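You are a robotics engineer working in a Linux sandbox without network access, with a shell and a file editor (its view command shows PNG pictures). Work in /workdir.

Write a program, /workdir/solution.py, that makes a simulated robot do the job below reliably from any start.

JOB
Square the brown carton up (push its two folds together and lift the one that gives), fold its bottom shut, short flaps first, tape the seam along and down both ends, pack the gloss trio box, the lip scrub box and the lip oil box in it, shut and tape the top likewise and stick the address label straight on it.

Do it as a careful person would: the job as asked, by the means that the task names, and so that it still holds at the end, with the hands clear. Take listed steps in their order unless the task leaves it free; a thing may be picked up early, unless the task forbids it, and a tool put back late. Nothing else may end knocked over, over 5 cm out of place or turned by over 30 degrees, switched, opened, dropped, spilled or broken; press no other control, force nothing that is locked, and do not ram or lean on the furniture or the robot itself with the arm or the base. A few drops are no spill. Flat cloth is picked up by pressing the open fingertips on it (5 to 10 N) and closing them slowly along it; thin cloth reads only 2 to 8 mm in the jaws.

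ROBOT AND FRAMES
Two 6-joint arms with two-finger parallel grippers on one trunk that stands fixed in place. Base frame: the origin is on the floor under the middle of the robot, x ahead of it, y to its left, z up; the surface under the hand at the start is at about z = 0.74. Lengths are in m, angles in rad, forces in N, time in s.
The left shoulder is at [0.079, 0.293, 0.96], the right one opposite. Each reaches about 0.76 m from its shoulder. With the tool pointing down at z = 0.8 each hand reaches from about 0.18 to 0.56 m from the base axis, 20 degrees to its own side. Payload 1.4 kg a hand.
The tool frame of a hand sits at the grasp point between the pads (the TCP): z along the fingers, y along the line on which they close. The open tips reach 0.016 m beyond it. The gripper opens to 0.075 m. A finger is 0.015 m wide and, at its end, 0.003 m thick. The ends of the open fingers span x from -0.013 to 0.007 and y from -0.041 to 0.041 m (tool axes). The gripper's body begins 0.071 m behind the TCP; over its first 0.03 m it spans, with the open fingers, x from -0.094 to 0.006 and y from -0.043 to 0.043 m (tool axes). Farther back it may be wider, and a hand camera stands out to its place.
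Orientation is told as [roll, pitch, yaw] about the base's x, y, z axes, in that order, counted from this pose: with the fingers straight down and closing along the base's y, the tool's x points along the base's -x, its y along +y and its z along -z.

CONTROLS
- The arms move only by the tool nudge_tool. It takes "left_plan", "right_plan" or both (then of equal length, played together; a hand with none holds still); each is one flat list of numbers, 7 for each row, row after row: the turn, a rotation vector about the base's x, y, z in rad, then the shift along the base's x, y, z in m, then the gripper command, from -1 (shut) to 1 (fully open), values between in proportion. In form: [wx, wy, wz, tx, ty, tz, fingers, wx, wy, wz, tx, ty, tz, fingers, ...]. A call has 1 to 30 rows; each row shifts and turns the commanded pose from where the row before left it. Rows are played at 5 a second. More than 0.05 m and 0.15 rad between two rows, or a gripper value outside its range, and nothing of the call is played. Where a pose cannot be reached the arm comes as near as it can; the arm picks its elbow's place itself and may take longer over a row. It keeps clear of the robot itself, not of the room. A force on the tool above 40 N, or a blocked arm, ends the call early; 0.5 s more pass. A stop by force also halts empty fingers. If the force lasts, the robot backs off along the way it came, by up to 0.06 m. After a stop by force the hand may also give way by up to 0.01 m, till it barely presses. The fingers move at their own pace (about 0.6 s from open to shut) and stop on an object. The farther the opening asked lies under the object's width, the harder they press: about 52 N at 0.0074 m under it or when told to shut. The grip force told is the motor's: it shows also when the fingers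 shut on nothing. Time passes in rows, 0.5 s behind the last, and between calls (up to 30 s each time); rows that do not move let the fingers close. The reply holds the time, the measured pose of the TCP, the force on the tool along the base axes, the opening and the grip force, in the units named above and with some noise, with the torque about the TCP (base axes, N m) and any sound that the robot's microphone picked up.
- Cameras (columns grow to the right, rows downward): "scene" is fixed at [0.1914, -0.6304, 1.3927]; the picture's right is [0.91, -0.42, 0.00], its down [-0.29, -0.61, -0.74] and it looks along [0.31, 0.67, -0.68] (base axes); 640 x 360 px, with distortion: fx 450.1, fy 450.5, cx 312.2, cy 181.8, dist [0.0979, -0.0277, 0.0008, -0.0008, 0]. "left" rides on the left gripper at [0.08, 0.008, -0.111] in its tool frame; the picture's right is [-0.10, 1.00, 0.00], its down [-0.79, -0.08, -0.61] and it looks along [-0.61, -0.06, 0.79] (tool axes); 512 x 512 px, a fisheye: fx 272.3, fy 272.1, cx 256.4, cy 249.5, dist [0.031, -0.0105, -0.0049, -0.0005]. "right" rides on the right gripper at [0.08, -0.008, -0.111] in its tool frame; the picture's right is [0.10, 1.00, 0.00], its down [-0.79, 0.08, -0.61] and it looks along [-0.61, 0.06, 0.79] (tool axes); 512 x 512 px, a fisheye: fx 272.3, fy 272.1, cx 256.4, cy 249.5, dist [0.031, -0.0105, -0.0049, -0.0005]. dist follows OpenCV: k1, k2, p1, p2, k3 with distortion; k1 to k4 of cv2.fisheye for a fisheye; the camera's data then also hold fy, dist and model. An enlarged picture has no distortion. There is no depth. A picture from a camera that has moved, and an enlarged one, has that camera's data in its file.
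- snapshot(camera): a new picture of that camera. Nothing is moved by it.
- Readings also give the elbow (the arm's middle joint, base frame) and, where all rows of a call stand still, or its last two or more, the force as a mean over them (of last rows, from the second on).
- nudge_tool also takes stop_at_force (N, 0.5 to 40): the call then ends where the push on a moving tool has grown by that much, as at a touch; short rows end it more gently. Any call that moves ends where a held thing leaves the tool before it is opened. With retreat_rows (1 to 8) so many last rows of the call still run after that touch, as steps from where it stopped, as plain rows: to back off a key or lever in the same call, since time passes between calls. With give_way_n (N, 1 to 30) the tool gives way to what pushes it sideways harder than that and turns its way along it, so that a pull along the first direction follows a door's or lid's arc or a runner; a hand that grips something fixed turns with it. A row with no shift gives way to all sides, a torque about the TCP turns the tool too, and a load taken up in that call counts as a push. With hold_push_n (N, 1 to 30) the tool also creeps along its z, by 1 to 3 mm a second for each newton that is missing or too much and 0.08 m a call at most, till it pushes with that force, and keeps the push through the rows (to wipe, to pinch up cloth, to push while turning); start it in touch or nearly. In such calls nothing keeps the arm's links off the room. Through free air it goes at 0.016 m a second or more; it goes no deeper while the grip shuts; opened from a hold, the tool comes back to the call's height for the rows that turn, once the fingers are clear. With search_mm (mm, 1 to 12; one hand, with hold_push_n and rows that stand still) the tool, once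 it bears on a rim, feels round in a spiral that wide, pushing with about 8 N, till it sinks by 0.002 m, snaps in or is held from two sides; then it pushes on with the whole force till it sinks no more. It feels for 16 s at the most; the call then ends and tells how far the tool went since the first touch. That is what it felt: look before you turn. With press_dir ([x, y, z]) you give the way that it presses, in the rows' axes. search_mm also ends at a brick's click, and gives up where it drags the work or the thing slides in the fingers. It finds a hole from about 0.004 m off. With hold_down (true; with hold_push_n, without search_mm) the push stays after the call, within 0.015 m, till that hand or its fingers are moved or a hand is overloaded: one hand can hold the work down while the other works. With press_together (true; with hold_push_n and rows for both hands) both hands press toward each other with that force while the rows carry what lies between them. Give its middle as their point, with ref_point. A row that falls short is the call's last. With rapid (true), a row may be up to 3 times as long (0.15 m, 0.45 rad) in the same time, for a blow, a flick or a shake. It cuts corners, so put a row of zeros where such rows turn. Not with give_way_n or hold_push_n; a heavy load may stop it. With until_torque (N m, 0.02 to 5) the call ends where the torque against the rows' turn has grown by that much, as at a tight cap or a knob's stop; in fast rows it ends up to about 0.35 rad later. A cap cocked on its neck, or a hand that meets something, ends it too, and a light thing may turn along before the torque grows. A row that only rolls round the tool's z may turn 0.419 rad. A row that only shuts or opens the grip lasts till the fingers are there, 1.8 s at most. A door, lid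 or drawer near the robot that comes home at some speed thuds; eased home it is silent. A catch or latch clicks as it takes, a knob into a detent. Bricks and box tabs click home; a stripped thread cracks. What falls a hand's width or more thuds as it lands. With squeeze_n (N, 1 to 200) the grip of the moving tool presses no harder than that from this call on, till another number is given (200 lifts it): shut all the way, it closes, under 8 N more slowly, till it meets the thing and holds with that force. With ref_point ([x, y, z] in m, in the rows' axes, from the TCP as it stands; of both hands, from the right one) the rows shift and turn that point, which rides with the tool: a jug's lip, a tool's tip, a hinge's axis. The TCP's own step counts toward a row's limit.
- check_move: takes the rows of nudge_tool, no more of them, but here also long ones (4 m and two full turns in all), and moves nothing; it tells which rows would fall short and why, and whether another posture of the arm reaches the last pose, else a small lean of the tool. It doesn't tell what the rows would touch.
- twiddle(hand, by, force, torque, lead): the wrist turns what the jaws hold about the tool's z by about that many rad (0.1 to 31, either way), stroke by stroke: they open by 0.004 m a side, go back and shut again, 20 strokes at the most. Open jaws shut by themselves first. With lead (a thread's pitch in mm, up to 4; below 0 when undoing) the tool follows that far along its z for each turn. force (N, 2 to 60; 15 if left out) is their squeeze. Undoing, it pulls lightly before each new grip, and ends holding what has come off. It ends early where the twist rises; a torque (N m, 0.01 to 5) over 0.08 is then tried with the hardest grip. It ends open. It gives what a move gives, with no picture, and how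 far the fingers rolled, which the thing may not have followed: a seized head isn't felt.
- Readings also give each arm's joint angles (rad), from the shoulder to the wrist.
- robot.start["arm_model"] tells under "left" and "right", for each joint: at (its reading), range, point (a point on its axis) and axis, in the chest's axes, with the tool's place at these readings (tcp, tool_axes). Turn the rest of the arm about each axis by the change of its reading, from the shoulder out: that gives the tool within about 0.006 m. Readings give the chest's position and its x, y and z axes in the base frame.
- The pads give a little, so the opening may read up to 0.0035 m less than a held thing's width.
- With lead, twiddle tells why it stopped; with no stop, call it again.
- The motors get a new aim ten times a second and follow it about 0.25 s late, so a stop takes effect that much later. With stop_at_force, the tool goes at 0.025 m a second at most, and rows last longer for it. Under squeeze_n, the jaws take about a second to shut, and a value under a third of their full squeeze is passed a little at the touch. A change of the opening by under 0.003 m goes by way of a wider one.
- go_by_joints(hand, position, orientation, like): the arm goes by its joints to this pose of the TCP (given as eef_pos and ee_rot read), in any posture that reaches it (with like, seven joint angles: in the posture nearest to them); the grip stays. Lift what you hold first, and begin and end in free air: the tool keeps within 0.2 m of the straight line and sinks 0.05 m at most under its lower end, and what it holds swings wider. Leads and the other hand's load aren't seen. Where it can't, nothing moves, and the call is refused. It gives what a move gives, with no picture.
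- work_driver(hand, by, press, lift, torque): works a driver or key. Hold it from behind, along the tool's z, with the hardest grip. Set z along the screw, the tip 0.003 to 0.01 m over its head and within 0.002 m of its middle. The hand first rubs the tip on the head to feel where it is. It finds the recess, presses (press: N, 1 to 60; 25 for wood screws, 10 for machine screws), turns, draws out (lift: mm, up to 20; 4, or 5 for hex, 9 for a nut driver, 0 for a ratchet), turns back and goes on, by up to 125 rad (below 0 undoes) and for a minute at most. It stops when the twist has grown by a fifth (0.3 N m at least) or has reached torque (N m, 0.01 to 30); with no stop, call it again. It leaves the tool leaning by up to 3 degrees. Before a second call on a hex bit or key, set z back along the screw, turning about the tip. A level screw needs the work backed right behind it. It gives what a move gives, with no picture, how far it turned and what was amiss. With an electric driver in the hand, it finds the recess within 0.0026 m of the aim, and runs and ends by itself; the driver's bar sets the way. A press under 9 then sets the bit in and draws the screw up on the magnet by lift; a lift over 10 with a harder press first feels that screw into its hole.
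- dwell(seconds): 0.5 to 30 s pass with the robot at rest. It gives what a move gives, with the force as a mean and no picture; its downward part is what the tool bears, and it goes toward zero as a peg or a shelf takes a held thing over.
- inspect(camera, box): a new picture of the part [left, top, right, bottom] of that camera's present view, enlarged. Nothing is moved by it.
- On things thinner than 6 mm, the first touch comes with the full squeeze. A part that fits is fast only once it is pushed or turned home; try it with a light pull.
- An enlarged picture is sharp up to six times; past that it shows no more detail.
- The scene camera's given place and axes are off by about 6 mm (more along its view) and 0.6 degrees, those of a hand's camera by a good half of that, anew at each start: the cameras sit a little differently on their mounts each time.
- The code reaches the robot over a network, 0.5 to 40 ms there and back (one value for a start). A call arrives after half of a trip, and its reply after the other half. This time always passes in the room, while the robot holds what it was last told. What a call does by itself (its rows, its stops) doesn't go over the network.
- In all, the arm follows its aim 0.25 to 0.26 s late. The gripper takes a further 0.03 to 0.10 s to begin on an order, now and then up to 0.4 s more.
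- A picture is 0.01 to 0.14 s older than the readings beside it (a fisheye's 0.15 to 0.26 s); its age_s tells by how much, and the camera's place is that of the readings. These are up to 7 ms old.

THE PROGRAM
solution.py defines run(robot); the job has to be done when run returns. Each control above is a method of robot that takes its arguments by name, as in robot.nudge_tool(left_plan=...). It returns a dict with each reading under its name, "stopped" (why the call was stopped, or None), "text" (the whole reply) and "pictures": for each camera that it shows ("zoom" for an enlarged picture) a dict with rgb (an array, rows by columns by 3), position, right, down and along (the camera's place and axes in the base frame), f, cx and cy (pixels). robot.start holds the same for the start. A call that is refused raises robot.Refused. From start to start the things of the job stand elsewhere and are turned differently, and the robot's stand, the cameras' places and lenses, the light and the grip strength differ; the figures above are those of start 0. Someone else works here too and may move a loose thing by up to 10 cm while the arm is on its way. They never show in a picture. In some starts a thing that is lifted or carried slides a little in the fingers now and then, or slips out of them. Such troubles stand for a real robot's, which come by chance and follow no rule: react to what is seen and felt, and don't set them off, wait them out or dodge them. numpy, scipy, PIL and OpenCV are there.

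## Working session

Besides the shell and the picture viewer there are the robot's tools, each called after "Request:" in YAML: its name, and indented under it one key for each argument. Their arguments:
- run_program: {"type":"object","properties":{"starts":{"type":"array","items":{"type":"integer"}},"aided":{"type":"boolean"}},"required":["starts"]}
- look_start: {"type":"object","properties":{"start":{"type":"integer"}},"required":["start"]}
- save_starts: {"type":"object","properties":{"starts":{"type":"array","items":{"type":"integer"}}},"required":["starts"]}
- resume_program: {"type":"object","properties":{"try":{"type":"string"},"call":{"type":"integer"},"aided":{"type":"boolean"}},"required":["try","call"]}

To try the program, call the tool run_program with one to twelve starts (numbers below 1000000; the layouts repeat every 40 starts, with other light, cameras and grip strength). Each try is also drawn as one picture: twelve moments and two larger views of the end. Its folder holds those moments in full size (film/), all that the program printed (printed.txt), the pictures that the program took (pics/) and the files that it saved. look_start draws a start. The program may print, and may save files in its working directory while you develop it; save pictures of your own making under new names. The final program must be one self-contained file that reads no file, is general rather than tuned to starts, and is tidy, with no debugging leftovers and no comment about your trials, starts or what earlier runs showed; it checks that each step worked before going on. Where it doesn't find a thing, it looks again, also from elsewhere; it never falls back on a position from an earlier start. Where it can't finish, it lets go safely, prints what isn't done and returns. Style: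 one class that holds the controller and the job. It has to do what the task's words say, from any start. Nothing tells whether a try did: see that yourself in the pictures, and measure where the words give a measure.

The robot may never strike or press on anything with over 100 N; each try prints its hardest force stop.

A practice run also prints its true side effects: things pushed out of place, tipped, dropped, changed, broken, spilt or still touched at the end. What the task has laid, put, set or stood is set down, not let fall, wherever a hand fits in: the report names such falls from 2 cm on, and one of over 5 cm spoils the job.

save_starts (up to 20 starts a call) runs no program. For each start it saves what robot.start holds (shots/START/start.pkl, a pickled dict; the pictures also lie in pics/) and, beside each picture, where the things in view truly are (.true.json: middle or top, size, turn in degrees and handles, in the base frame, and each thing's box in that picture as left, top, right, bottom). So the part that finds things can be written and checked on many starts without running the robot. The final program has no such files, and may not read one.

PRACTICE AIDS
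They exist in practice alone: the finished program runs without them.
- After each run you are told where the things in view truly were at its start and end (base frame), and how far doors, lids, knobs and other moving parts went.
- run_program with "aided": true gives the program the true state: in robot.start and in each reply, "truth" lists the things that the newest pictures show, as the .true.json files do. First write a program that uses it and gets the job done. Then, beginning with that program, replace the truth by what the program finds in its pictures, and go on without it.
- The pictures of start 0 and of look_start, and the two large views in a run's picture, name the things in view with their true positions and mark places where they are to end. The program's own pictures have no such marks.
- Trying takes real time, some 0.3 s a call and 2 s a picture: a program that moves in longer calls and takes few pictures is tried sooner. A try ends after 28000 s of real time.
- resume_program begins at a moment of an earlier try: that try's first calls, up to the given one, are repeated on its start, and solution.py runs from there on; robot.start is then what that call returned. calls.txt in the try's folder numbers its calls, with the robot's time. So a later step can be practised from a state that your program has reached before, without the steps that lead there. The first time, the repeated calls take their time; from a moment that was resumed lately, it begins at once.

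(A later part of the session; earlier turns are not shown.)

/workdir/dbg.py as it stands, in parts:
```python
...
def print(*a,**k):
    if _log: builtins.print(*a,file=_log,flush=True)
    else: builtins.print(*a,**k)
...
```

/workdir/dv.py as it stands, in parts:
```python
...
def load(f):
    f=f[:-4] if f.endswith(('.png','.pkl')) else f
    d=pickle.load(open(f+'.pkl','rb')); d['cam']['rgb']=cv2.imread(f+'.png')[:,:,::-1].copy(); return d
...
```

```bash
cd /workdir; cat dbg.py sq.py ro.py ff.py lf.py gn.py
```

```text
import builtins
_log=open('log.txt','w') if not __name__.startswith('lib') else None
def print(*a,**k):
    if _log: builtins.print(*a,file=_log,flush=True)
    else: builtins.print(*a,**k)
def carton_true(truth):
    t=truth['brown carton inside']; y=t['yaw']*D
    R=np.c_[A(np.cos(y),np.sin(y),0),A(-np.sin(y),np.cos(y),0),EZ]
    p=np.array(t['top'])+R[:,1]*.045; p[2]=.74
    return p,R
def I(x): return ','.join(str(int(round(v))) for v in x)
def brief(s,tag,hands=HANDS):
    o=str(tag)+' '
    for h in hands:
        p,R=s.pose(h); o+=f"{h[0]}:{I(p*1e3)} e{I(-s.lag(h)*1e3)} F{I(s.force(h))} "
    print(o, s.angles())
def jlog(s,tag,hands=HANDS):
    print(tag,*[f"{h[0]} e{I((s.pose(h)[0]-s.want(h)[0])*1e3)} q{I((s.q(h)-s.now[h].q)/D*10)} b{I(s.bias[h]/D*10)}" for h in hands])
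def tipzoom(s,h,half=70,name=None):
    x=256
    return s.zoom(h,[x-half,215-half,x+half,215+half],name)

DRY=False
def tube(s,guess=None):
    """true frame of the squared carton: centre of the walls; X=u (left->right), Z=bottom->top"""
    if DRY and guess is not None: return guess[0],np.c_[guess[1],np.cross(EZ,guess[1]),EZ]
    a=[];b=[]
    for t in s.last['truth']:
        n=t['name'].split()
        if n[:2]!=['brown','carton'] or 'centre' not in t: continue
        side=n[2] if len(n)>2 else 'front'
        d={'front':EY,'back':-EY,'left':-EX,'right':EX}[side]; long=side in('front','back'); r=.08 if long else .11
        if n[-1]=='flap':
            z=EZ if n[3]=='top' else -EZ; an=t['now']*D
            p=d*r+z*(.05 if long else .0465)+rv(np.cross(d,z)*an)@(z*.04+d*.0015)
        else: p=d*(r+.0015)
        a.append(p); b.append(t['centre'])
    a=np.array(a);b=np.array(b); R=Rot.align_vectors(b-b.mean(0),a-a.mean(0))[0].as_matrix()
    c=b.mean(0)-R@a.mean(0)
    print('   tube',len(a),I(c*1e3),'u',I(R[:,0]*100),'w',I(R[:,2]*100),'res',round(np.abs(a@R.T+c-b).max()*1e3,1))
    return c,R
def qs(s,tag=''): print(tag,*[h[0]+I(s.q(h)/D) for h in HANDS])

def true_room(s):
    for k,n in (('feeder','label feeder'),('leaflet','carton leaflet'),('gun','red tape gun'),('box gloss','gloss trio box'),('box scrub','lip scrub box'),('box oil','lip oil box')):
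        if n in s.truth: t=s.truth[n]; s.room[k]=Box(A(*t['centre']),rv(EZ*t['yaw']*D),A(*t['size'])/2)
def square(s,T=10):
    c,C=carton_true(s.truth); u,w=C[:,0],C[:,1]
    def P(a,b,z): return c+C@A(a,b-.01,z)
    def RL(a): return rv(w*-a*D)@frame_zx(-EZ,-w)
    def RR(a): return rv(w*a*D)@frame_zx(-EZ,u)
    s.goto(left=tip(P(-.125,0,.05),RL(25),-1),right=tip(P(.29,0,.05),RR(20),-1))
    s.move(left=tip(P(-.119,0,.0),RL(25)),right=tip(P(.287,0,.002),RR(20)),v=.05); brief(s,'down')
    def stage(F,th,a,b,steep=None,out=0):
        f=A(.11+.16*np.cos(th*D),0,.16*np.sin(th*D)); d=C@unit(f+A(.11,0,0))
        if steep: d=C@A(np.cos(steep*D),0,np.sin(steep*D))
        return tip(P(-.113,0,0),RL(a),F=F*d-3*EZ),tip(P(*f+A(.004+out,0,-.003)),RR(b),F=-F*d)
    for st in ((15,0,25,20),(15,22,25,15),(22,22,25,15),(9,45,30,10),(6,75,35,0),(5,93,42,0),(9,97,42,0,70)):
        l,r=stage(*st); r=s.move(left=l,right=r,v=.08,w=.4)
    brief(s,f'{st}')
    s.move(left=[tip(P(-.19,-.03,.07),RL(42))],v=.1); s.goto(left=W(A(.28,.26,.92),ori(0,-.2,0)));  brief(s,'left away')
    s.move(right=[stage(7,118,0,0,75)[1],stage(7,135,0,0,80)[1]],v=.06); brief(s,135)
    if T: s.wait(T)
    s.move(right=[stage(2,118,0,0,75)[1],stage(0,100,0,0,75,.005)[1],stage(0,80,0,0,75,.015)[1],tip(P(.17,0,.2),RR(0))],v=.08); brief(s,'free')
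def roll_path(h,c0,c1,n0,n1,half,reach,gam,p0,way,fl=1):
    """one hand's waypoints for a quarter turn about the grip axis n (left to right); reach(a): how far the carton hangs below the grip"""
    k=1 if h=='left' else -1
    def at(c,n,a,out=0,F=0):
        b=p0+(a if way>0 else 90-a); d=np.cross(EZ,n)*cs(b)[0]-EZ*cs(b)[1]
        return tip(c-n*k*(half+.002+out),frame_zx(n*k*cs(gam)[0]+d*cs(gam)[1],-d*fl),.2,F*n*k)
    P=[at(c0+EZ*.02,n0,0,.04),at(c0,n0,0,.012),at(c0,n0,0),at(c0,n0,0,0,6)]
    for a in range(0,91,15):
        m=c0+(c1-c0)*a/90; m[2]=TABLE+reach(a)+.015; P.append(at(m,unit(n0+(n1-n0)*a/90),a,0,6))
    return P+[at(c1-EZ*.003,n1,90,0,6),at(c1,n1,90),at(c1,n1,90,.03)]
def roll(s,c0,c1,n0,n1,half,side,way=1):
    reach=lambda a:(c0[2]-TABLE)*cs(a)[0]+(c1[2]-TABLE)*cs(a)[1]
    P={}
    for h in HANDS:
        O=[(g,p,fl) for g in (40,47,33,54) for fl in (1,-1) for p in (25,15,35,5,45,55)]
        C=[roll_path(h,c0,c1,n0,n1,half,reach,g,p,way,fl) for g,p,fl in O]; i=s.choose(h,C,('carton',),False); P[h]=C[i]; print(O[i])
    part=lambda a,b:{h:P[h][a:b] for h in HANDS}
    s.goto(**{h:P[h][0] for h in HANDS}); qs(s)
    s.move(**part(1,2)); brief(s,'near'); s.move(**part(2,4),v=.04); brief(s,'grip')
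    s.move(**part(4,8),v=.1,w=.5); brief(s,'half'); s.snap('scene'); s.move(**part(8,11),v=.1,w=.5); brief(s,'turned'); tube(s,(c1,EX))
    s.move(**part(11,12),v=.04); brief(s,'down'); s.move(**part(12,14),v=.06); s.snap('scene'); brief(s,'free')
def put_gun(s,o,G):
    gp,gR=s.mem['grasp']; p,R=o+G@gp,G@gR
    s.goto(right=W(p+EZ*.06,R),w=.5); s.trim('right'); s.move(right=W(p+EZ*.02),v=.04); s.trim('right'); brief(s,'over',['right'])
    s.move(right=W(p),v=.03); s.load['right']=(0.,A(0,0,0)); s.bias['right']*=0; s.move(right=W(p),hold=2); brief(s,'down',['right']); s.snap('right')
    s.move(right=W(g=.4),hold=4); s.held['right']=None; s.move(right=W(p+EZ*.08)); s.snap('right'); print(s.truth['red tape gun']); true_room(s)
def short_flaps(s,c,u,zh,T=10,amax=140):
    f=np.cross(EZ,u); c=A(c[0],c[1],zh); F={h:6. for h in HANDS}
    def geo(h,a):
        n=u*(1 if h=='left' else -1); return n,EZ*np.cos(a*D)+n*np.sin(a*D),n*np.cos(a*D)-EZ*np.sin(a*D)
    def W2(a,r=.064,out=0,k=0,lean=28):
        o={}
        for h in HANDS:
            n,e,m=geo(h,a)
            z=unit(-EZ*np.cos(lean*D)+n*np.sin(lean*D)+f*.15)
            o[h]=tip(c-n*.11+e*r-m*(.006+out),frame_zx(z,-n),-1,k*F[h]*m)
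        return o
    def seq(*L): return {h:[x[h] for x in L] for h in HANDS}
    s.goto(**W2(0,out=.04)); qs(s)
    s.move(**W2(0,out=.0),v=.06); brief(s,'touch')
    for a in (15,30,45,60,75,90,105,120,130,amax):
        s.move(**W2(a,k=min(a/25,1)),v=.04); brief(s,f"{a} {F['left']:.1f} {F['right']:.1f}")
        for h in HANDS: F[h]=float(np.clip(F[h]+200*(s.want(h)[0]-s.pose(h)[0])@geo(h,a)[2],2,12))
    qs(s); s.wait(T); brief(s,'held')
    s.move(**seq(W2(115,k=.4),W2(85),W2(60,r=.07,out=.02),W2(10,r=.08,out=.03)),v=.07); brief(s,'free'); return tube(s)
def turn_by_flap(s,h,c,u,ztop,to,yaw):
    u1=heading(yaw); c=A(c[0],c[1],ztop-.018); c1=A(*to,ztop-.018)
    def P(c,u,g,side,k,lean): f=np.cross(EZ,u); return W(c+f*.0815*side,frame_zy(-EZ*cs(lean)[0]+u*cs(lean)[1],f*k),g)
    opts=[(side,k,lean) for lean in (0,-15,15,-30,30,-45,45) for side in (-1,1) for k in (1,-1)]
    o=opts[s.choose(h,[[shifted(P(c,u,0,*o),EZ*.04),P(c,u,0,*o),shifted(P(c1,u1,0,*o),EZ*.04)] for o in opts],('carton',))]; print(o)
    s.goto(**{h:shifted(P(c,u,0,*o),EZ*.04)}); qs(s)
    s.move(**{h:P(c,u,0,*o)},v=.06); s.move(**{h:W(g=-1)},hold=5); print('width',s.last[h+'_grip_width'])
    s.move(**{h:[shifted(P(c,u,-1,*o),EZ*.006),shifted(P(c1,u1,-1,*o),EZ*.006),P(c1,u1,-1,*o)]},v=.08,w=.4); brief(s,'turned')
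    s.move(**{h:W(g=0)},hold=4); s.move(**{h:shifted(P(c1,u1,0,*o),EZ*.04)}); s.snap('scene'); return tube(s,(c1,u1))
def fold_pair(s,c,n0,half,zh,F0,T=4,r=.06):
    """folds the two flaps whose hinges lie at c -+ n0*half; the left hand works toward +n0"""
    c=A(c[0],c[1],zh); Rs={}; N={'left':n0,'right':-n0}; u=np.cross(EZ,n0)
    def geo(h,a): n=N[h]; return n,EZ*cs(a)[0]+n*cs(a)[1],n*cs(a)[0]-EZ*cs(a)[1]
    def on(h,R,a,out=0,F=None,r=r):
        n,e,m=geo(h,a); return poke(c-n*half+e*r-m*(.003+out),R,m,F)
    def stop(h,R,out=0,F=None): return on(h,R,0,out,F,-.02)
    for h in HANDS:
        n=N[h]; C=fan(-EZ+n*.9,u,(10,20),(0,180,30,-30,150,210)); Rs[h]=C[s.choose(h,[[on(h,R,0,.025),on(h,R,0),on(h,R,90),stop(h,R,.005)] for R in C],('carton flap',),False,fence=(c,n))]
    s.goto(right=on('right',Rs['right'],0,.025),left=stop('left',Rs['left'],.025)); qs(s)
    for h,o in (('right','left'),('left','right')):
        F=F0; R=Rs[h]
        s.move(**{h:on(h,R,0),o:stop(o,Rs[o])},v=.06); brief(s,'near')
        for a in (10,25,45,65,80,90):
            n,e,m=geo(h,a); P=F*(m-e*.4*cs(a)[0])
            s.move(**{h:on(h,R,a,0,P),o:stop(o,Rs[o],0,-n*(P@n))},v=.05); brief(s,f"{a} {F:.1f}")
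            F=float(np.clip(F+150*s.lag(h)@m,F0*.5,F0*1.6))
        s.wait(T)
        path=[on(h,R,65,0,F*.3*geo(h,65)[2]),on(h,R,40,.005),on(h,R,15,.02,r=.07)]
        if h=='right': s.move(right=path+[on(h,R,0,.025),stop(h,R,.025)],left=[stop(o,Rs[o])]*3+[stop(o,Rs[o],.025),on(o,Rs[o],0,.025)],v=.08)
        else: s.move(left=path,right=[stop(o,Rs[o])]*2+[stop(o,Rs[o],.03)],v=.08)
        brief(s,'free'); c1,R1=tube(s,(c,u))
    return c1,R1
def hold_flaps(s,c,u,zt,xh=.06,F=16):
    f=np.cross(EZ,u); c=A(c[0],c[1],zt)-u*xh
    C=[frame_zy(-EZ*cs(a)[0]+u*cs(a)[1],f*k) for a in (40,35,45,30) for k in (1,-1)]
    R=C[s.choose('left',[[tip(c+EZ*.07,R,1),tip(c+EZ*.004,R,0)] for R in C],('carton flap',))]
    s.goto(left=tip(c+EZ*.075,R,1)); qs(s)
    s.move(left=[tip(c+EZ*.045,R,1),tip(c+EZ*.025,R,.6,-EZ*F*.6),tip(c+EZ*.004,R,.3,-EZ*F)],v=.03); brief(s,'hold'); print(s.last['left_grip_width'])
    return tube(s,(c+u*xh,u))
ROL=A(.141,-.050,0)
GB=np.array([[x,-.017,0,.019] for x in (-.14,-.11,-.08,-.05)]+[[.036+.026*cs(a)[0],.009+.026*cs(a)[1],0,.032] for a in range(0,360,60)]+[[x,y,z,.012] for x,y in ((.141,-.05),(.118,-.034),(.1,-.02)) for z in (-.018,.018)])
def grasp(t,fl=-1,xg=-.045): return A(xg,-.017,-.004),frame_zy(A(np.sin(t*D),0,-np.cos(t*D)),EY*fl)
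def gun_true(s):
    t=s.truth['red tape gun']; return A(*t['centre']),rv(EZ*t['yaw']*D)
def pick_gun(s,t=15):
    o,G=gun_true(s); gp,gR=grasp(t); p,R=o+G@gp,G@gR
    s.goto(right=W(p+EZ*.07,R,.6)); qs(s); s.snap('right')
    s.move(right=W(p),v=.06); brief(s,'at gun',['right'])
    s.move(right=W(g=-1),hold=6); print('width',s.last['right_grip_width'],s.last['right_grasp_force']); brief(s,'shut',['right']); s.snap('right')
    s.room.pop('gun',0); s.held['right']=np.c_[(GB[:,:3]-gp)@gR,GB[:,3]]; s.mem['grasp']=(gp,gR)
    s.move(right=W(p+EZ*.08),v=.05); s.wait(1);  brief(s,'lifted',['right']); jlog(s,'',['right']); s.snap('right'); print(s.truth['red tape gun'],s.last['right_moment'])
def gun_at(s,c,X,a,b,th,F=None):
    gp,gR=s.mem['grasp']
    gx=-X*cs(th)[0]-EZ*cs(th)[1]; gy=-X*cs(th)[1]+EZ*cs(th)[0]; G=np.c_[gx,gy,np.cross(gx,gy)]
    return tip(c+X*a+EZ*b,G@gR,None,F,(ROL-gp)@gR)
```

```bash
cd /workdir; cat e13.py e14.py e17.py e18.py lk.py; ls runs; ls runs/042*; cat mont.py; cat dry.py
```

```text
def views(s,tag):
    s.zoom('scene',[230,90,460,250],tag)
    print(tag,'gun',s.truth['red tape gun']['centre'],[ {k:v for k,v in t.items() if k!='box'} for n,t in s.truth.items() if 'tape' in n and 'gun' not in n])
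def run(robot):
    s=Base(robot); true_room(s); s.room.pop('gun',0)
    off=pickle.load(open('/workdir/v/off.pkl','rb'))
    if not DRY:
        for h in HANDS: s.cmd[h]=(s.cmd[h][0]+off[h][0],s.cmd[h][1]@off[h][1])
    c,R=tube(s,(A(.44,-.04,.87),heading(-30))); u=R[:,0]*np.sign(-R[1,0]); c[2]=.923; X=-u; B=np.c_[X,np.cross(EZ,X),EZ]
    gp,gR=grasp(15); gp=gp+A(-.005,0,.012); s.mem['grasp']=(gp,gR); s.load['right']=(4.5,(A(.03,0,0)-gp)@gR); at=(ROL-gp)@gR
    L=s.want('left'); L=W(L.p+A(-.015,.01,0),L.R); s.mem['L']=tuple(L)
    def go(a,b,th,n=None,Fn=0,Ft=0*EZ):
        F=Ft+(0 if n is None else n*Fn)
        s.move(right=gun_at(s,c,X,a,b,th,F),left=L._replace(F=-X*(F@X)-16*EZ),v=.04,w=.3)
        print(I((a*1e3,b*1e3,th)),'lag',I(s.lag('right',at)@B*1e3),'rot',I(logR(s.pose('right')[1]@s.want('right').R.T)@B/D),'b',I(s.bias['right']/D*10),'F',I(s.force('right')@B),s.angles())
        s.trim('right',[] if n is None else [n],at)
    for a in (-.16,-.15,-.14,-.13): go(a,-.04,72)
    go(-.125,-.04,72,X,5); views(s,'a')
    for b in (-.03,-.02,-.01,0): go(-.125,b,72,X,4,EZ*2)
    views(s,'b'); tube(s,(c,u))
    go(-.125,.012,72,X,1,EZ*2); go(-.122,.022,72,None,0,EZ*2); go(-.11,.02,72,None,0,X*1.5+EZ); views(s,'c')
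    for a in (-.1,-.085,-.07): go(a,.012,75,-EZ,5,X*2)
    views(s,'d')
    for a in (-.05,-.03,-.01): go(a,.012,78,-EZ,5,X*2)
    views(s,'e'); tube(s,(c,u)); s.snap('left')
def views(s,tag):
    s.zoom('scene',[200,100,400,250],tag)
def look_pose(h,target,dirn,dist,up):
    k=1 if h=='left' else -1
    R=frame_zx(dirn,up)@frame_zx(A(-.3,0,1),EX).T
    return W(target-unit(dirn)*dist-R@A(.08,.008*k,-.111),R,1)
def look(s,h,target,dirs,dist,name):
    C=[look_pose(h,target,d,dist,heading(a)) for d in dirs for a in range(0,360,30)]
    s.goto(**{h:C[s.choose(h,[[x] for x in C],room=.04)]}); p=s.snap(h,name)
    if p: x=project(p,target); s.zoom(h,np.clip([x[0]-110,x[1]-110,x[0]+110,x[1]+110],0,511),name+'z')
def run(robot):
    s=Base(robot); true_room(s); s.room.pop('gun',0)
    c,R=tube(s,(A(.44,-.04,.87),heading(-30))); u=R[:,0]*np.sign(-R[1,0]); c[2]=.923; X=-u; f=np.cross(EZ,u); B=np.c_[X,np.cross(EZ,X),EZ]
    gp,gR=s.mem['grasp']; at=(ROL-gp)@gR; set_carton(s,c,u,.923,(None,None)); s.held['right']=np.c_[(GB[:,:3]-gp)@gR,GB[:,3]]
    L=s.want('left')
    s.move(left=[L,shifted(L,EZ*.03+X*.03)],v=.05); brief(s,'off')
    path=[gun_at(s,c,X,*x) for x in ((0,.012,78),(.03,.012,62),(.07,.012,47),(.113,.012,40),(.125,-.05,40),(.135,-.05,80))]
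    C=fan(-EZ-f*.5+u*.5,f,(12,24)); P=c+f*.06+u*.03
    Q=np.array([ik('right',w.p,w.R)[0] for w in path]); body=s.body('right',Q)
    q,m=ik('left',np.array([poke(P,R,-EZ).p for R in C]),np.array(C))
    g=np.min([ball_gap(s.body('left',q,-1),(b,body[1])) for b in body[0]],0)
    sc=np.minimum(np.minimum(g/.03,m/(20*D)),s.gap('left',q,-1,(),False,True)/.01); i=sc.argmax(); print(i,g[i],m[i]/D,I(q[i]/D)); RL=C[i]
    s.goto(left=poke(P+EZ*.03,RL,-EZ)); s.move(left=[poke(P,RL,-EZ),poke(P,RL,-EZ,-12*EZ)],v=.04); brief(s,'hold')
    def go(a,b,th,n=None,Fn=0,Ft=0*EZ):
        F=Ft+(0 if n is None else n*Fn)
        s.move(right=gun_at(s,c,X,a,b,th,F),left=poke(P,RL,-EZ,-12*EZ-X*(F@X)),v=.04,w=.3)
        print(I((a*1e3,b*1e3,th)),'lag',I(s.lag('right',at)@B*1e3),'rot',I(logR(s.pose('right')[1]@s.want('right').R.T)@B/D),'b',I(s.bias['right']/D*10),'F',I(s.force('right')@B))
        s.trim('right',[] if n is None else [n],at)
    for a,th in ((.01,70),(.03,62),(.05,54),(.07,47),(.09,42),(.105,40)): go(a,.012,th,-EZ,5,X*1.5)
    views(s,'a'); tube(s,(c,u))
    for k in (10,35,60,85): go(.113+.012*cs(k)[1],.012*cs(k)[0],40,-EZ*cs(k)[0]-X*cs(k)[1],4,X*cs(k)[0]-EZ*cs(k)[1])
    views(s,'b'); tube(s,(c,u))
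    for b in (-.012,-.025,-.038,-.05): go(.125,b,40,-X,4,-EZ)
    views(s,'c'); tube(s,(c,u))
    for th in (48,56,64,72,80): go(.116-.0277*cs(th+64.4)[0] if th>52 else .125,-.05,th,-X,3,-EZ)
    views(s,'d'); tube(s,(c,u))
    go(.17,-.05,70); go(.17,.04,70)
    s.goto(right=W(s.want('right').p+A(0,-.3,0),rv(EZ*-.5)@s.want('right').R),w=.4)
    s.move(left=[poke(P,RL,-EZ),poke(P+EZ*.04,RL,-EZ)])
    look(s,'left',c+X*.11,[u-EZ*.6,u-EZ,u-EZ-f*.5],.22,'end')
def lab(s,tag,h='right',z=None):
    t=s.truth['address label']; print(tag,{k:v for k,v in t.items() if k not in('name','box')},round(s.last['left_grip_width'],4))
def run(robot):
    s=Base(robot); true_room(s); s.room.pop('gun',0); L,a=label_true(s); b=np.cross(EZ,a)
    c,R=tube(s,(A(.44,-.04,.87),heading(-30))); u=R[:,0]*np.sign(-R[1,0]); f=np.cross(EZ,u); c[2]=.923
    put_gun(s,A(.453,-.576,.769),rv(EZ*21*D))
    if DRY: s.room.pop('gun',0)
    def H(a,be,k): return frame_zy(a*cs(be)[0]-EZ*cs(be)[1],EZ*k)
    P=L-a*.043
    look(s,'right',P+a*.04+EZ*.04,[b*1+a*.15-EZ*.55,b+a*.2-EZ*.7],.33,'x',0)
    def see(tag,P):
        p=s.snap('right',tag) if tag=='in' else None; X=s.mem.setdefault('px',project(p,P+a*.04+EZ*.06) if p else A(256,150)); s.zoom('right',np.clip([X[0]-100,X[1]-100,X[0]+100,X[1]+100],0,511),tag+'z')
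        lab(s,tag); brief(s,tag,['left'])
    O=[(be,k) for be in (22,27) for k in (1,-1)]
    be,k=O[s.choose('left',[[tip(P-a*.05,H(a,*o),-.3),tip(P,H(a,*o),-.3)] for o in O],('feeder',))]; R=H(a,be,k)
    s.goto(left=tip(P-a*.05,R,-.3)); s.trim('left'); s.move(left=tip(P-a*.025,R),v=.04); s.trim('left'); tipzoom(s,'left',90)
    s.move(left=tip(P,R),v=.03); tipzoom(s,'left',90); see('in',P)
    s.move(left=W(g=-1),hold=5); see('shut',P)
    s.move(left=tip(P+EZ*.02+a*.003,R),v=.03); see('up20',P)
    s.move(left=tip(P+EZ*.05+a*.01,R),v=.03); see('up50',P)
    s.move(left=tip(P+EZ*.09+a*.02,R),v=.03); see('up90',P)
    s.move(left=tip(P+EZ*.14,R),v=.05); see('up140',P); tipzoom(s,'left',160)
def lab(s,tag,h='right',z=None):
    t=s.truth['address label']; print(tag,{k:v for k,v in t.items() if k not in('name','box')},round(s.last['left_grip_width'],4))
def run(robot):
    s=Base(robot); true_room(s)
    c,R=tube(s,(A(.44,-.04,.87),heading(-30))); u=R[:,0]*np.sign(-R[1,0]); f=np.cross(EZ,u); c[2]=.923
    k=np.sign(s.want('left').R[2,1]); R=frame_zy(u*cs(27)[0]-EZ*cs(27)[1],EZ*k); M=c+f*.035; E=M+u*.057
    look(s,'right',M,[f*1-u*.2-EZ*.7,f-u*.4-EZ*.7],.25,'x',0)
    def see(tag,cam='right'):
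        if cam=='scene': s.zoom('scene',[230,100,390,220],tag+'z')
        else:
            p=s.snap('right',tag) if 'p2' not in s.mem else None; X=s.mem.setdefault('p2',project(p,M+EZ*.02) if p else A(256,150)); s.zoom('right',np.clip([X[0]-110,X[1]-110,X[0]+110,X[1]+110],0,511),tag+'z')
        lab(s,tag); brief(s,tag,['left'])
    arc=lambda a,r=.099: tip(E-u*r*cs(a)[0]+EZ*(r*cs(a)[1]),R,-1)
    s.move(left=shifted(arc(42),EZ*.05)); s.trim('left'); s.move(left=shifted(arc(42),EZ*.015),v=.04); s.trim('left'); see('over')
    s.move(left=arc(36),v=.03); s.trim('left'); see('touch')
    s.move(left=[arc(25),arc(15,.1)],v=.03); s.trim('left'); see('15')
    s.move(left=arc(5,.101),v=.03); see('5')
    C=fan(-EZ+f*.5-u*.3,f,(12,24)); P=M+u*.01; Q=C[s.choose('right',[[poke(P+EZ*.04,Q,-EZ),poke(P,Q,-EZ),poke(P+u*.04,Q,-EZ)] for Q in C])]
    s.goto(right=poke(P+EZ*.04,Q,-EZ)); s.move(right=[poke(P,Q,-EZ),poke(P,Q,-EZ,-6*EZ)],v=.04); see('press','scene')
    s.move(left=W(g=-.7),hold=4); see('open','scene')
    w=s.want('left'); s.move(left=shifted(w,-u*.03),v=.02); see('back','scene')
    s.move(left=shifted(w,-u*.06+EZ*.04),v=.05); see('away','scene'); s.snap('left')
def look_pose(h,target,dirn,dist,up):
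    k=1 if h=='left' else -1
    R=frame_zx(dirn,up)@frame_zx(A(-.3,0,1),EX).T
    return W(target-unit(dirn)*dist-R@A(.08,.008*k,-.111),R,1)
def look(s,h,target,dirs,dist,name,z=110):
    C=[look_pose(h,target,d,dist,heading(a)) for d in dirs for a in range(0,360,30)]
    s.goto(**{h:C[s.choose(h,[[x] for x in C],room=.03)]}); p=s.snap(h,name)
    if p and z: x=project(p,target); s.zoom(h,np.clip([x[0]-z,x[1]-z,x[0]+z,x[1]+z],0,511),name+'z')
def label_true(s):
    t=s.truth['address label']; return A(*t['centre']),heading(t['yaw']+90)
003_start0
004_start28
005_start0
005_start10
006_start0
007_start0
008_start0
009_start0
010_start26
011_start26
012_start26
013_start0
014_start0
015_start0
016_start0
017_start0
018_start0
019_start26
020_start26
021_start26
022_start26
023_start26
024_start26
025_start26
026_start26
027_start26
028_start26
029_start0
030_start26
031_start26
032_start26
033_start26
034_start26
035_start26
036_start26
037_start26
038_start26
039_start26
040_start26
041_start26
042_start26
01_x.pkl
01_x.png
02_over.pkl
02_over.png
03_overz.pkl
03_overz.png
04_touchz.pkl
04_touchz.png
05_15z.pkl
05_15z.png
06_5z.pkl
06_5z.png
07_pressz.pkl
07_pressz.png
08_openz.pkl
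08_openz.png
09_backz.pkl
09_backz.png
10_awayz.pkl
10_awayz.png
11_left.pkl
11_left.png
calls.txt
end.pkl
film
film.png
jl.txt
log.txt
pics
printed.txt
solution.py
start.pkl
states3.pkl
import sys, cv2, numpy as np
def mont(files,out,cols=3,h=None,label=True):
    ims=[cv2.imread(f) if isinstance(f,str) else f for f in files]
    if h: ims=[cv2.resize(i,(int(i.shape[1]*h/i.shape[0]),h),interpolation=cv2.INTER_AREA) for i in ims]
    H=max(i.shape[0] for i in ims); W=max(i.shape[1] for i in ims)
    rows=(len(ims)+cols-1)//cols
    o=np.zeros((rows*H,cols*W,3),np.uint8)
    for k,i in enumerate(ims):
        i=i.copy()
        if label and isinstance(files[k],str): cv2.putText(i,files[k].split('/')[-1][:-4],(4,16),0,0.5,(0,255,0),1)
        o[k//cols*H:k//cols*H+i.shape[0],k%cols*W:k%cols*W+i.shape[1]]=i
    cv2.imwrite(out,o)
if __name__=='__main__':
    mont(sys.argv[4:],sys.argv[1],int(sys.argv[2]),int(sys.argv[3]) or None)
"""dry run of solution.py on a robot without physics: python3 dry.py RUN_DIR_with_pkl [start]"""
import sys,os,pickle,glob,numpy as np,builtins
os.chdir('/tmp'); src=open('/workdir/solution.py').read().replace("_log=open('log.txt','w') if not __name__.startswith('lib') else None","_log=None")
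G={'__name__':'sol'}; exec(compile(src,'solution.py','exec'),G); G['DRY']=True
rv,ori,Rot,R0=G['rv'],G['ori'],G['Rot'],G['R0']
class Fake:
    class Refused(Exception): pass
    def __init__(s,st): s.start=st; s.st=dict(st); s.st.update(text='',stopped=None); s.n=0
    def nudge_tool(s,left_plan=None,right_plan=None,**k):
        s.st=dict(s.st); s.n+=1
        for h,pl in (('left',left_plan),('right',right_plan)):
            if pl is None: continue
            rows=np.reshape(pl,(-1,7)); w=G['LAST'].now[h] if False else None
            p=np.array(s.st[h+'_eef_pos']); R=ori(*s.st[h+'_ee_rot'])
            for r in rows: R=rv(r[:3])@R; p=p+r[3:6]
            s.st[h+'_eef_pos']=list(p); s.st[h+'_ee_rot']=list(Rot.from_matrix(R@R0).as_euler('xyz')); s.st[h+'_grip_width']=max((rows[-1,6]+1)*.0375,.02)
        s.st['time_s']+=len(rows)*.2+.5
        return s.st
    def dwell(s,seconds): s.st=dict(s.st); s.st['time_s']+=seconds; return s.st
    def snapshot(s,camera): return dict(s.st,pictures={camera:{}})
    def inspect(s,camera,box): return dict(s.st,pictures={'zoom':{}})
B=G['Base']; B.keep=lambda s,p,n,c:p; B.save=lambda s:None; B.aim=lambda s,h,st:G['fk'](h,st.q)[:2]
B.trim=lambda *a,**k:None
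op=B.play
def play(s,steps,**k):
    for h in steps[0]:
        Q=np.array([x[h].q for x in steps]); C,r=s.body(h,Q,steps[-1][h].g); r=r.copy(); r[[0,1,7,8]]=-1
        bad={n:round(float((G['box_gap'](b,C)-r).min())*1e3) for n,b in s.room.items()}
        o=G['OTHER'][h]; bad['arm']=round(1e3*G['ball_gap']((C,r),s.body(o,np.array([x[o].q for x in steps]),steps[-1][o].g) if o in steps[0] else s.body(o)).min())
        L=G['LIMITS']; m=np.minimum(Q-L[:,0],L[:,1]-Q).min()*57.3
        bad={n:v for n,v in bad.items() if v<2 and not n.startswith('carton flap')}
        if bad or m<6: print('      !',h,bad,round(m))
    return op(s,steps,**k)
B.play=play
if len(sys.argv)>2: G['brief']=lambda s,t,h=0:print(t)
else: G['brief']=lambda *a:None
st=pickle.load(open('/workdir/'+sys.argv[1],'rb')); r=Fake(st); G['run'](r); print('ok',r.n,'calls',round(r.st['time_s']-st['time_s']),'s')
```

```bash
cd /workdir; python3 - <<'E'
import json,glob
for n in (0,9):
    T={}
    for c in ['scene','right','left']:
        j=json.load(open(f'shots/{n}/pics/000_{c}.true.json'))
        for t in j['things']: T[t['name']]=t
    for k,t in T.items(): print(n,t)
    print([k for k in j if k!='things'])
E
cat lib3.py | sed -n 1,60p
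```

```text
0 {'name': 'brown carton', 'centre': [0.449, -0.05, 0.742], 'size': [0.22, 0.101, 0.004], 'yaw': -96.0, 'tilt': 0, 'foot_top_z': [0.74, 0.743], 'box': [72, 184, 181, 231]}
0 {'name': 'gloss trio box', 'centre': [0.356, 0.224, 0.753], 'size': [0.105, 0.05, 0.026], 'yaw': 102.0, 'tilt': 0, 'foot_top_z': [0.74, 0.766], 'box': [244, 109, 344, 179]}
0 {'name': 'brown carton inside', 'top': [0.404, -0.046, 0.823], 'size': [0.208, 0.148], 'yaw': -96.0}
0 {'name': 'lip scrub box', 'centre': [0.492, 0.42, 0.76], 'size': [0.052, 0.052, 0.04], 'yaw': 102.0, 'tilt': 0, 'foot_top_z': [0.74, 0.78], 'box': [399, 210, 443, 259]}
0 {'name': 'lip oil box', 'centre': [0.598, 0.069, 0.756], 'size': [0.095, 0.032, 0.032], 'yaw': -23.0, 'tilt': 0, 'foot_top_z': [0.74, 0.772], 'box': [195, 265, 219, 318]}
0 {'name': 'address label', 'centre': [0.602, 0.258, 0.815], 'size': [0.076, 0.114, 0.0], 'yaw': -55.0, 'tilt': 0, 'foot_top_z': [0.814, 0.816], 'box': [276, 288, 337, 341]}
0 {'name': 'brown carton left bottom flap', 'centre': [0.365, -0.012, 0.748], 'handles': [[0.33, -0.034, 0.749]], 'moves': 'turns', 'axis': [-0.1, -0.99, 0.03], 'pivot': [0.405, -0.016, 0.748], 'now': 0.0, 'shut_open': [90.0, 0.0], 'box': [56, 130, 175, 201]}
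0 {'name': 'brown carton front bottom flap', 'centre': [0.358, -0.042, 0.742], 'handles': [[0.329, -0.003, 0.742]], 'moves': 'turns', 'axis': [0.1, 1.0, 0.0], 'pivot': [0.398, -0.046, 0.742], 'now': 0.0, 'shut_open': [90.0, 0.0], 'box': [31, 124, 175, 199]}
0 {'name': 'brown carton back bottom flap', 'centre': [0.342, -0.201, 0.751], 'handles': [[0.307, -0.233, 0.751]], 'moves': 'turns', 'axis': [-0.1, -1.0, 0.0], 'pivot': [0.383, -0.205, 0.751], 'now': 0.0, 'shut_open': [90.0, 0.0], 'box': [-25, 135, 81, 209]}
0 {'name': 'brown carton left wall', 'centre': [0.452, -0.02, 0.748], 'moves': 'turns', 'axis': [-1.0, 0.1, 0.0], 'pivot': [0.444, -0.1, 0.749], 'now': 2.0, 'shut_open': [90.0, 0.0], 'box': [74, 189, 181, 247]}
0 {'name': 'brown carton right bottom flap', 'centre': [0.343, -0.231, 0.745], 'handles': [[0.314, -0.202, 0.744]], 'moves': 'turns', 'axis': [0.1, 0.99, -0.03], 'pivot': [0.384, -0.235, 0.745], 'now': -0.0, 'shut_open': [90.0, 0.0]}
0 {'name': 'brown carton back wall', 'centre': [0.433, -0.21, 0.751], 'moves': 'turns', 'axis': [-1.0, 0.1, 0.0], 'pivot': [0.423, -0.319, 0.749], 'now': 178.0, 'shut_open': [90.0, 0.0], 'box': [-9, 187, 97, 249]}
0 {'name': 'brown carton right wall', 'centre': [0.43, -0.24, 0.745], 'moves': 'turns', 'axis': [-1.0, 0.1, 0.0], 'pivot': [0.438, -0.16, 0.743], 'now': 2.0, 'shut_open': [90.0, 0.0]}
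0 {'name': 'brown carton left top flap', 'centre': [0.539, -0.029, 0.748], 'handles': [[0.571, -0.032, 0.748]], 'moves': 'turns', 'axis': [0.1, 0.99, -0.03], 'pivot': [0.498, -0.025, 0.748], 'now': 0.0, 'shut_open': [90.0, 0.0], 'box': [95, 246, 171, 284]}
0 {'name': 'label feeder', 'centre': [0.623, 0.273, 0.777], 'size': [0.12, 0.118, 0.075], 'yaw': -55.0, 'tilt': 0, 'foot_top_z': [0.74, 0.815], 'box': [276, 264, 337, 342]}
0 {'name': 'brown carton front top flap', 'centre': [0.54, -0.059, 0.742], 'handles': [[0.572, -0.062, 0.742]], 'moves': 'turns', 'axis': [-0.1, -1.0, 0.0], 'pivot': [0.499, -0.055, 0.742], 'now': 0.0, 'shut_open': [90.0, 0.0], 'box': [94, 248, 107, 278]}
['time_s']
9 {'name': 'brown carton', 'centre': [0.405, -0.193, 0.742], 'size': [0.22, 0.101, 0.004], 'yaw': -106.0, 'tilt': 0, 'foot_top_z': [0.74, 0.743], 'box': [-40, 216, 20, 274]}
9 {'name': 'gloss trio box', 'centre': [0.393, 0.04, 0.753], 'size': [0.105, 0.05, 0.026], 'yaw': -165.0, 'tilt': 0, 'foot_top_z': [0.74, 0.766], 'box': [11, 201, 68, 269]}
9 {'name': 'brown carton inside', 'top': [0.362, -0.181, 0.823], 'size': [0.208, 0.148], 'yaw': -106.0}
9 {'name': 'lip scrub box', 'centre': [0.708, 0.058, 0.76], 'size': [0.052, 0.052, 0.04], 'yaw': -84.0, 'tilt': 0, 'foot_top_z': [0.74, 0.78], 'box': [93, 343, 117, 366]}
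9 {'name': 'lip oil box', 'centre': [0.542, 0.107, 0.756], 'size': [0.095, 0.032, 0.032], 'yaw': -148.0, 'tilt': 0, 'foot_top_z': [0.74, 0.772], 'box': [71, 277, 117, 321]}
9 {'name': 'address label', 'centre': [0.63, -0.117, 0.815], 'size': [0.076, 0.114, 0.0], 'yaw': -135.0, 'tilt': 0, 'foot_top_z': [0.814, 0.816], 'box': [15, 323, 50, 360]}
9 {'name': 'brown carton back bottom flap', 'centre': [0.273, -0.322, 0.751], 'handles': [[0.232, -0.347, 0.751]], 'moves': 'turns', 'axis': [-0.27, -0.96, 0.0], 'pivot': [0.312, -0.333, 0.751], 'now': 0.0, 'shut_open': [90.0, 0.0], 'box': [-55, 187, -36, 228]}
9 {'name': 'brown carton front bottom flap', 'centre': [0.317, -0.168, 0.742], 'handles': [[0.296, -0.125, 0.742]], 'moves': 'turns', 'axis': [0.27, 0.96, 0.0], 'pivot': [0.356, -0.179, 0.742], 'now': 0.0, 'shut_open': [90.0, 0.0], 'box': [-56, 171, 10, 239]}
9 {'name': 'brown carton left bottom flap', 'centre': [0.329, -0.14, 0.748], 'handles': [[0.291, -0.156, 0.749]], 'moves': 'turns', 'axis': [-0.27, -0.96, 0.03], 'pivot': [0.368, -0.151, 0.748], 'now': 0.0, 'shut_open': [90.0, 0.0], 'box': [-51, 180, 8, 241]}
9 {'name': 'brown carton back wall', 'centre': [0.361, -0.347, 0.751], 'moves': 'turns', 'axis': [-0.96, 0.27, 0.0], 'pivot': [0.331, -0.453, 0.749], 'now': 178.0, 'shut_open': [90.0, 0.0], 'box': [-56, 216, -24, 263]}
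9 {'name': 'brown carton left wall', 'centre': [0.413, -0.164, 0.748], 'moves': 'turns', 'axis': [-0.96, 0.27, 0.0], 'pivot': [0.391, -0.241, 0.749], 'now': 2.0, 'shut_open': [90.0, 0.0], 'box': [-39, 222, 18, 274]}
9 {'name': 'brown carton back top flap', 'centre': [0.449, -0.372, 0.751], 'handles': [[0.48, -0.381, 0.751]], 'moves': 'turns', 'axis': [0.27, 0.96, 0.0], 'pivot': [0.41, -0.361, 0.751], 'now': 0.0, 'shut_open': [90.0, 0.0], 'box': [-56, 250, -15, 287]}
9 {'name': 'brown carton front top flap', 'centre': [0.493, -0.218, 0.742], 'handles': [[0.524, -0.227, 0.742]], 'moves': 'turns', 'axis': [-0.27, -0.96, 0.0], 'pivot': [0.453, -0.207, 0.742], 'now': 0.0, 'shut_open': [90.0, 0.0], 'box': [-25, 263, 29, 300]}
9 {'name': 'brown carton left top flap', 'centre': [0.497, -0.188, 0.748], 'handles': [[0.528, -0.197, 0.748]], 'moves': 'turns', 'axis': [0.27, 0.96, -0.03], 'pivot': [0.458, -0.177, 0.748], 'now': 0.0, 'shut_open': [90.0, 0.0], 'box': [-26, 261, 27, 300]}
9 {'name': 'label feeder', 'centre': [0.648, -0.136, 0.777], 'size': [0.12, 0.118, 0.075], 'yaw': -135.0, 'tilt': 0, 'foot_top_z': [0.74, 0.815], 'box': [6, 299, 72, 371]}
9 {'name': 'carton leaflet', 'centre': [0.554, -0.551, 0.873], 'size': [0.42, 0.193, 0.265], 'yaw': -134.0, 'tilt': 0, 'foot_top_z': [0.74, 1.005], 'box': [-56, 265, 28, 429]}
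['time_s']
import numpy as np, cv2, json, pickle
from collections import namedtuple
from scipy.spatial.transform import Rotation as Rot
np.set_printoptions(precision=4, suppress=True, linewidth=200)
R0 = np.diag([-1., 1., -1.])
EX, EY, EZ = np.eye(3)
D = np.pi/180
HANDS = ('left', 'right')
OTHER = {'left': 'right', 'right': 'left'}
TABLE = .74
def rv(v): return cv2.Rodrigues(np.asarray(v, float))[0]
def logR(R): return Rot.from_matrix(R).as_rotvec()
def unit(v): v = np.asarray(v, float); return v/np.linalg.norm(v, axis=-1, keepdims=True)
def ori(roll=0, pitch=0, yaw=0): return Rot.from_euler('xyz', [roll, pitch, yaw]).as_matrix() @ R0
def A(*a): return np.array(a, float)
def cs(a): return np.cos(a*D), np.sin(a*D)
def heading(a): return A(*cs(a), 0)
def frame_zy(z, y):
    z = unit(z); y = unit(y - z*(y @ z)); return np.c_[np.cross(y, z), y, z]
def frame_zx(z, x):
    z = unit(z); x = unit(x - z*(x @ z)); return np.c_[x, np.cross(z, x), z]
def dot(a, b): return (a*b).sum(-1)

ROOT = {'left': A(.06, .3, .96), 'right': A(.06, -.3, .96)}
UPPER, FORE, BEND, LINK, HAND, OFFSET = .264, .2523, 13.76*D, .0739, .1664, .044
LIMITS = np.array([[-140, 140], [-88, 118], [14, 175], [-88, 88], [2, 178], [-118, 118]])*D
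def fk(h, q):
    """TCP position and axes, and a point on and the direction of each joint's axis."""
    q1, q2, q3, q4, q5, q6 = np.moveaxis(np.asarray(q, float), -1, 0)[..., None]
    e = np.cos(q1)*EX+np.sin(q1)*EY; n = np.cos(q1)*EY-np.sin(q1)*EX
    lean = lambda a: np.cos(a)*EZ+np.sin(a)*e
    shoulder = ROOT[h]+.02*e; elbow = shoulder+UPPER*lean(q2); wrist = elbow+FORE*lean(q2+q3-BEND)
    d, up = lean(q2+q3+q4), lean(q2+q3+q4-np.pi/2); knuckle = wrist+LINK*d
    z = d*np.sin(q5)+n*np.cos(q5); y0 = n*np.sin(q5)-d*np.cos(q5)
    x, y = y0*np.sin(q6)-up*np.cos(q6), y0*np.cos(q6)+up*np.sin(q6)
    return (knuckle+HAND*z+OFFSET*x, np.stack([x, y, z], -1),
            np.stack([ROOT[h]+0*e, shoulder, elbow, wrist, knuckle, knuckle], -2), np.stack([EZ+0*e, n, n, n, -up, z], -2))
def ik(h, p, R):
    """Joint angles for a pose and their least distance from a limit (below 0: out of reach)."""
    x, z = R[..., 0], R[..., 2]; k = p-HAND*z-OFFSET*x-ROOT[h]
    q1 = np.arctan2(k[..., 1], k[..., 0]); c, s = np.cos(q1)[..., None], np.sin(q1)[..., None]
    e, n = c*EX+s*EY, c*EY-s*EX
    q5 = np.arccos(np.clip(dot(z, n), -1, 1)); a = np.arctan2(-z[..., 2], dot(z, e))+np.pi/2
    r, t = dot(k, e)-.02-LINK*np.sin(a), k[..., 2]-LINK*np.cos(a)
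    cg = (r*r+t*t-UPPER**2-FORE**2)/(2*UPPER*FORE); g = np.arccos(np.clip(cg, -1, 1))
    q2 = np.arctan2(r, t)-np.arctan2(FORE*np.sin(g), UPPER+FORE*np.cos(g))
    up = np.sin(a)[..., None]*EZ-np.cos(a)[..., None]*e
    q = np.stack([q1, q2, g+BEND, a-q2-g-BEND, q5, np.arctan2(dot(R[..., 1], up), -dot(x, up))], -1)
    return q, np.minimum(q-LIMITS[:, 0], LIMITS[:, 1]-q).min(-1)-np.maximum(cg-1, 0)
def jacobian(h, q):
    p, R, P, Z = fk(h, q); return np.vstack([np.cross(Z, p-P).T, Z.T])

FINGER = np.array([[0, .002, .011, .005], [-.005, .003, -.003, .008], [-.002, .005, -.02, .008], [-.022, .005, -.022, .009],
                   [-.006, .01, -.042, .012], [-.024, .01, -.042, .012], [-.045, .01, -.045, .012]])
PALM = np.array([[x, y, -.072, .018] for x in (-.079, -.044, -.009) for y in (-.028, 0, .028)]
                + [[-.044, 0, z, .032] for z in (-.11, -.14, -.17)]+[[.085, 0, -.12, .024], [.035, 0, -.11, .02]])
def balls(h, q, grip=1., held=None):
    """Spheres that cover the arm, the hand and what it holds: centres (..., n, 3) and radii."""
    p, R, P, Z = fk(h, q); f = FINGER+A(0, .01875*(grip+1), 0, 0)
    T = np.vstack([f, f*A(1, -1, 1, 1), PALM]+([] if held is None else [held]))
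```

```bash
cd /workdir; python3 mont.py v/m.png 4 400 runs/005_start10/0[1-9]_*.png runs/005_start10/1[0-3]_*.png; ls runs/005_start10 | head -80; sed -n 60,140p lib3.py
```

```text
01_left.pkl
01_left.png
02_left.pkl
02_left.png
03_left.pkl
03_left.png
04_left.pkl
04_left.png
05_left.pkl
05_left.png
06_left.pkl
06_left.png
07_left.pkl
07_left.png
08_left.pkl
08_left.png
09_left.pkl
09_left.png
10_left.pkl
10_left.png
11_left.pkl
11_left.png
12_left.pkl
12_left.png
13_right.pkl
13_right.png
14_right.pkl
14_right.png
15_right.pkl
15_right.png
16_right.pkl
16_right.png
17_right.pkl
17_right.png
18_right.pkl
18_right.png
19_right.pkl
19_right.png
20_right.pkl
20_right.png
21_right.pkl
21_right.png
22_right.pkl
22_right.png
23_right.pkl
23_right.png
24_right.pkl
24_right.png
calls.txt
film.png
printed.txt
solution.py
start.pkl
    T = np.vstack([f, f*A(1, -1, 1, 1), PALM]+([] if held is None else [held]))
    t = np.linspace(.2, 1, 5)[:, None]
    C = [p[..., None, :]+T[:, :3] @ np.swapaxes(R, -1, -2), (P[..., 4, :]-.06*Z[..., 4, :])[..., None, :]]
    C += [P[..., i:i+1, :]*(1-t)+P[..., i+1:i+2, :]*t for i in (2, 1)]
    return np.concatenate(C, -2), np.r_[T[:, 3], .04, [.042]*5, [.05]*5]
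Box = namedtuple('Box', 'c R half')
def box_gap(b, C):
    d = np.abs((C-b.c) @ b.R)-b.half
    return np.linalg.norm(np.maximum(d, 0), axis=-1)+np.minimum(d.max(-1), 0)
def ball_gap(a, b):
    return (np.linalg.norm(a[0][..., :, None, :]-b[0][..., None, :, :], axis=-1)-a[1][:, None]-b[1]).min((-1, -2))

def project(cam, P):
    P = np.asarray(P, float) - cam['position']
    x, y, z = P @ cam['right'], P @ cam['down'], P @ cam['along']
    m = cam.get('model'); k = cam.get('dist')
    if m == 'fisheye':
        r = np.hypot(x, y) + 1e-12; t = np.arctan2(r, z); t2 = t*t
        g = t*(1+t2*(k[0]+t2*(k[1]+t2*(k[2]+t2*k[3]))))/r
        x, y = x*g, y*g
    else:
        x, y = x/z, y/z
        if m == 'radial':
            r2 = x*x+y*y; g = 1+r2*(k[0]+r2*(k[1]+r2*k[4]))
            x, y = x*g+2*k[2]*x*y+k[3]*(r2+2*x*x), y*g+k[2]*(r2+2*y*y)+2*k[3]*x*y
    return np.stack([cam['cx']+cam['f']*x, cam['cy']+cam.get('fy', cam['f'])*y], -1)
def rays(cam, px):
    px = np.asarray(px, float)
    x = (px[..., 0]-cam['cx'])/cam['f']; y = (px[..., 1]-cam['cy'])/cam.get('fy', cam['f'])
    m = cam.get('model'); k = cam.get('dist'); z = np.ones_like(x)
    if m == 'fisheye':
        r = np.hypot(x, y)+1e-12; t = r.copy()
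        for _ in range(8):
            t2 = t*t; t = r/(1+t2*(k[0]+t2*(k[1]+t2*(k[2]+t2*k[3]))))
        x, y, z = x/r*np.sin(t), y/r*np.sin(t), np.cos(t)
    elif m == 'radial':
        x0, y0 = x, y
        for _ in range(8):
            r2 = x*x+y*y; g = 1+r2*(k[0]+r2*(k[1]+r2*k[4]))
            x, y = (x0-2*k[2]*x*y-k[3]*(r2+2*x*x))/g, (y0-k[2]*(r2+2*y*y)-2*k[3]*x*y)/g
    d = x[..., None]*np.asarray(cam['right'])+y[..., None]*np.asarray(cam['down'])+z[..., None]*np.asarray(cam['along'])
    return d/np.linalg.norm(d, axis=-1, keepdims=True)
def on_plane(cam, px, z):
    d = rays(cam, px); o = np.asarray(cam['position'])
    return o + d*((z-o[2])/d[..., 2])[..., None]

KP = A(80, 80, 80, 10, 10, 10)
FRIC = A(.45, 1.25, .9, 1.0, .85, .85)*D
TIP = A(0, 0, .016)
# TCP pose, grip command, and the force F that the tool is to exert at its point `at`
W = namedtuple('W', 'p R g F at', defaults=(None, None, None, None, TIP))
Step = namedtuple('Step', 'q way wrench g')
def tip(p, R, g=None, F=None, at=TIP): return W(p-R @ at, R, g, F, at)
def poke(p, R, way, F=None):
    """Shut fingers with the corner of their tip that leads along `way` at p."""
    return tip(p, R, -1, F, TIP+np.clip(3*way @ R, -1, 1)*A(.006, .003, 0))
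def fan(z, x, spread=(12, 24), rolls=range(0, 360, 30)):
    """Tool orientations round the direction z, the nearest first."""
    R = frame_zx(z, x)
    return [R @ rv(heading(b)*a*D) @ rv(EZ*r*D) for a, b in [(0, 0)]+[(a, b) for a in spread for b in range(0, 360, 45)] for r in rolls]
def shifted(w, d): return w._replace(p=w.p+d)
def pace(n, ease):
    """Fractions of a way of n rows, with a gentle end if asked."""
    t = np.cumsum([1]*int(np.ceil(n-.999))+[.6, .3, .1] if ease and n > 1.5 else [1]*int(np.ceil(n-1e-6))); return t/t[-1]
def seq(*L): return {h: [x[h] for x in L] for h in L[0]}
class Base:
    def __init__(s, robot):
        s.r = robot; s.last = robot.start; s.truth = {}; s.n = 0; s.rng = np.random.default_rng(0)
        s.take(robot.start)
        s.now = {h: Step(None, None, None, float(np.clip(s.last[h+'_grip_width']/0.0375-1, -1, 1)) if s.last[h+'_grasp_force'] < 2 else -1.) for h in HANDS}
        s.cmd = {}; s.bias = {h: np.zeros(6) for h in HANDS}; s.load = {h: (0., A(0, 0, 0)) for h in HANDS}; s.held = {h: None for h in HANDS}
        s.room = {'table': Box(A(.6, 0, TABLE-.1), np.eye(3), A(1, 2, .1)), 'trunk': Box(A(-.06, 0, .87), np.eye(3), A(.2, .2, .025)), 'mast': Box(A(-.1, 0, 1.3), np.eye(3), A(.06, .06, .5))}
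        for h in HANDS: s.sync(h)
        s.mem = {}; s.saved = {}; pickle.dump({k: v for k, v in robot.start.items() if k != 'pictures'}, open('start.pkl', 'wb'))
        if robot.start['time_s'] > 0:
            import glob
            best = (1.5, None)
            for i, f in enumerate(sorted(glob.glob('/workdir/runs/*/states3.pkl'))[::-1][:60]):
                for k, v in pickle.load(open(f, 'rb')).items():
                    d = np.abs(np.array(k)-s.key()); d = d[0]/max(3, k[0]*.05)+d[1:].sum()*30+i*.002
                    if d < best[0]: best = (d, f, k[0], v)
```

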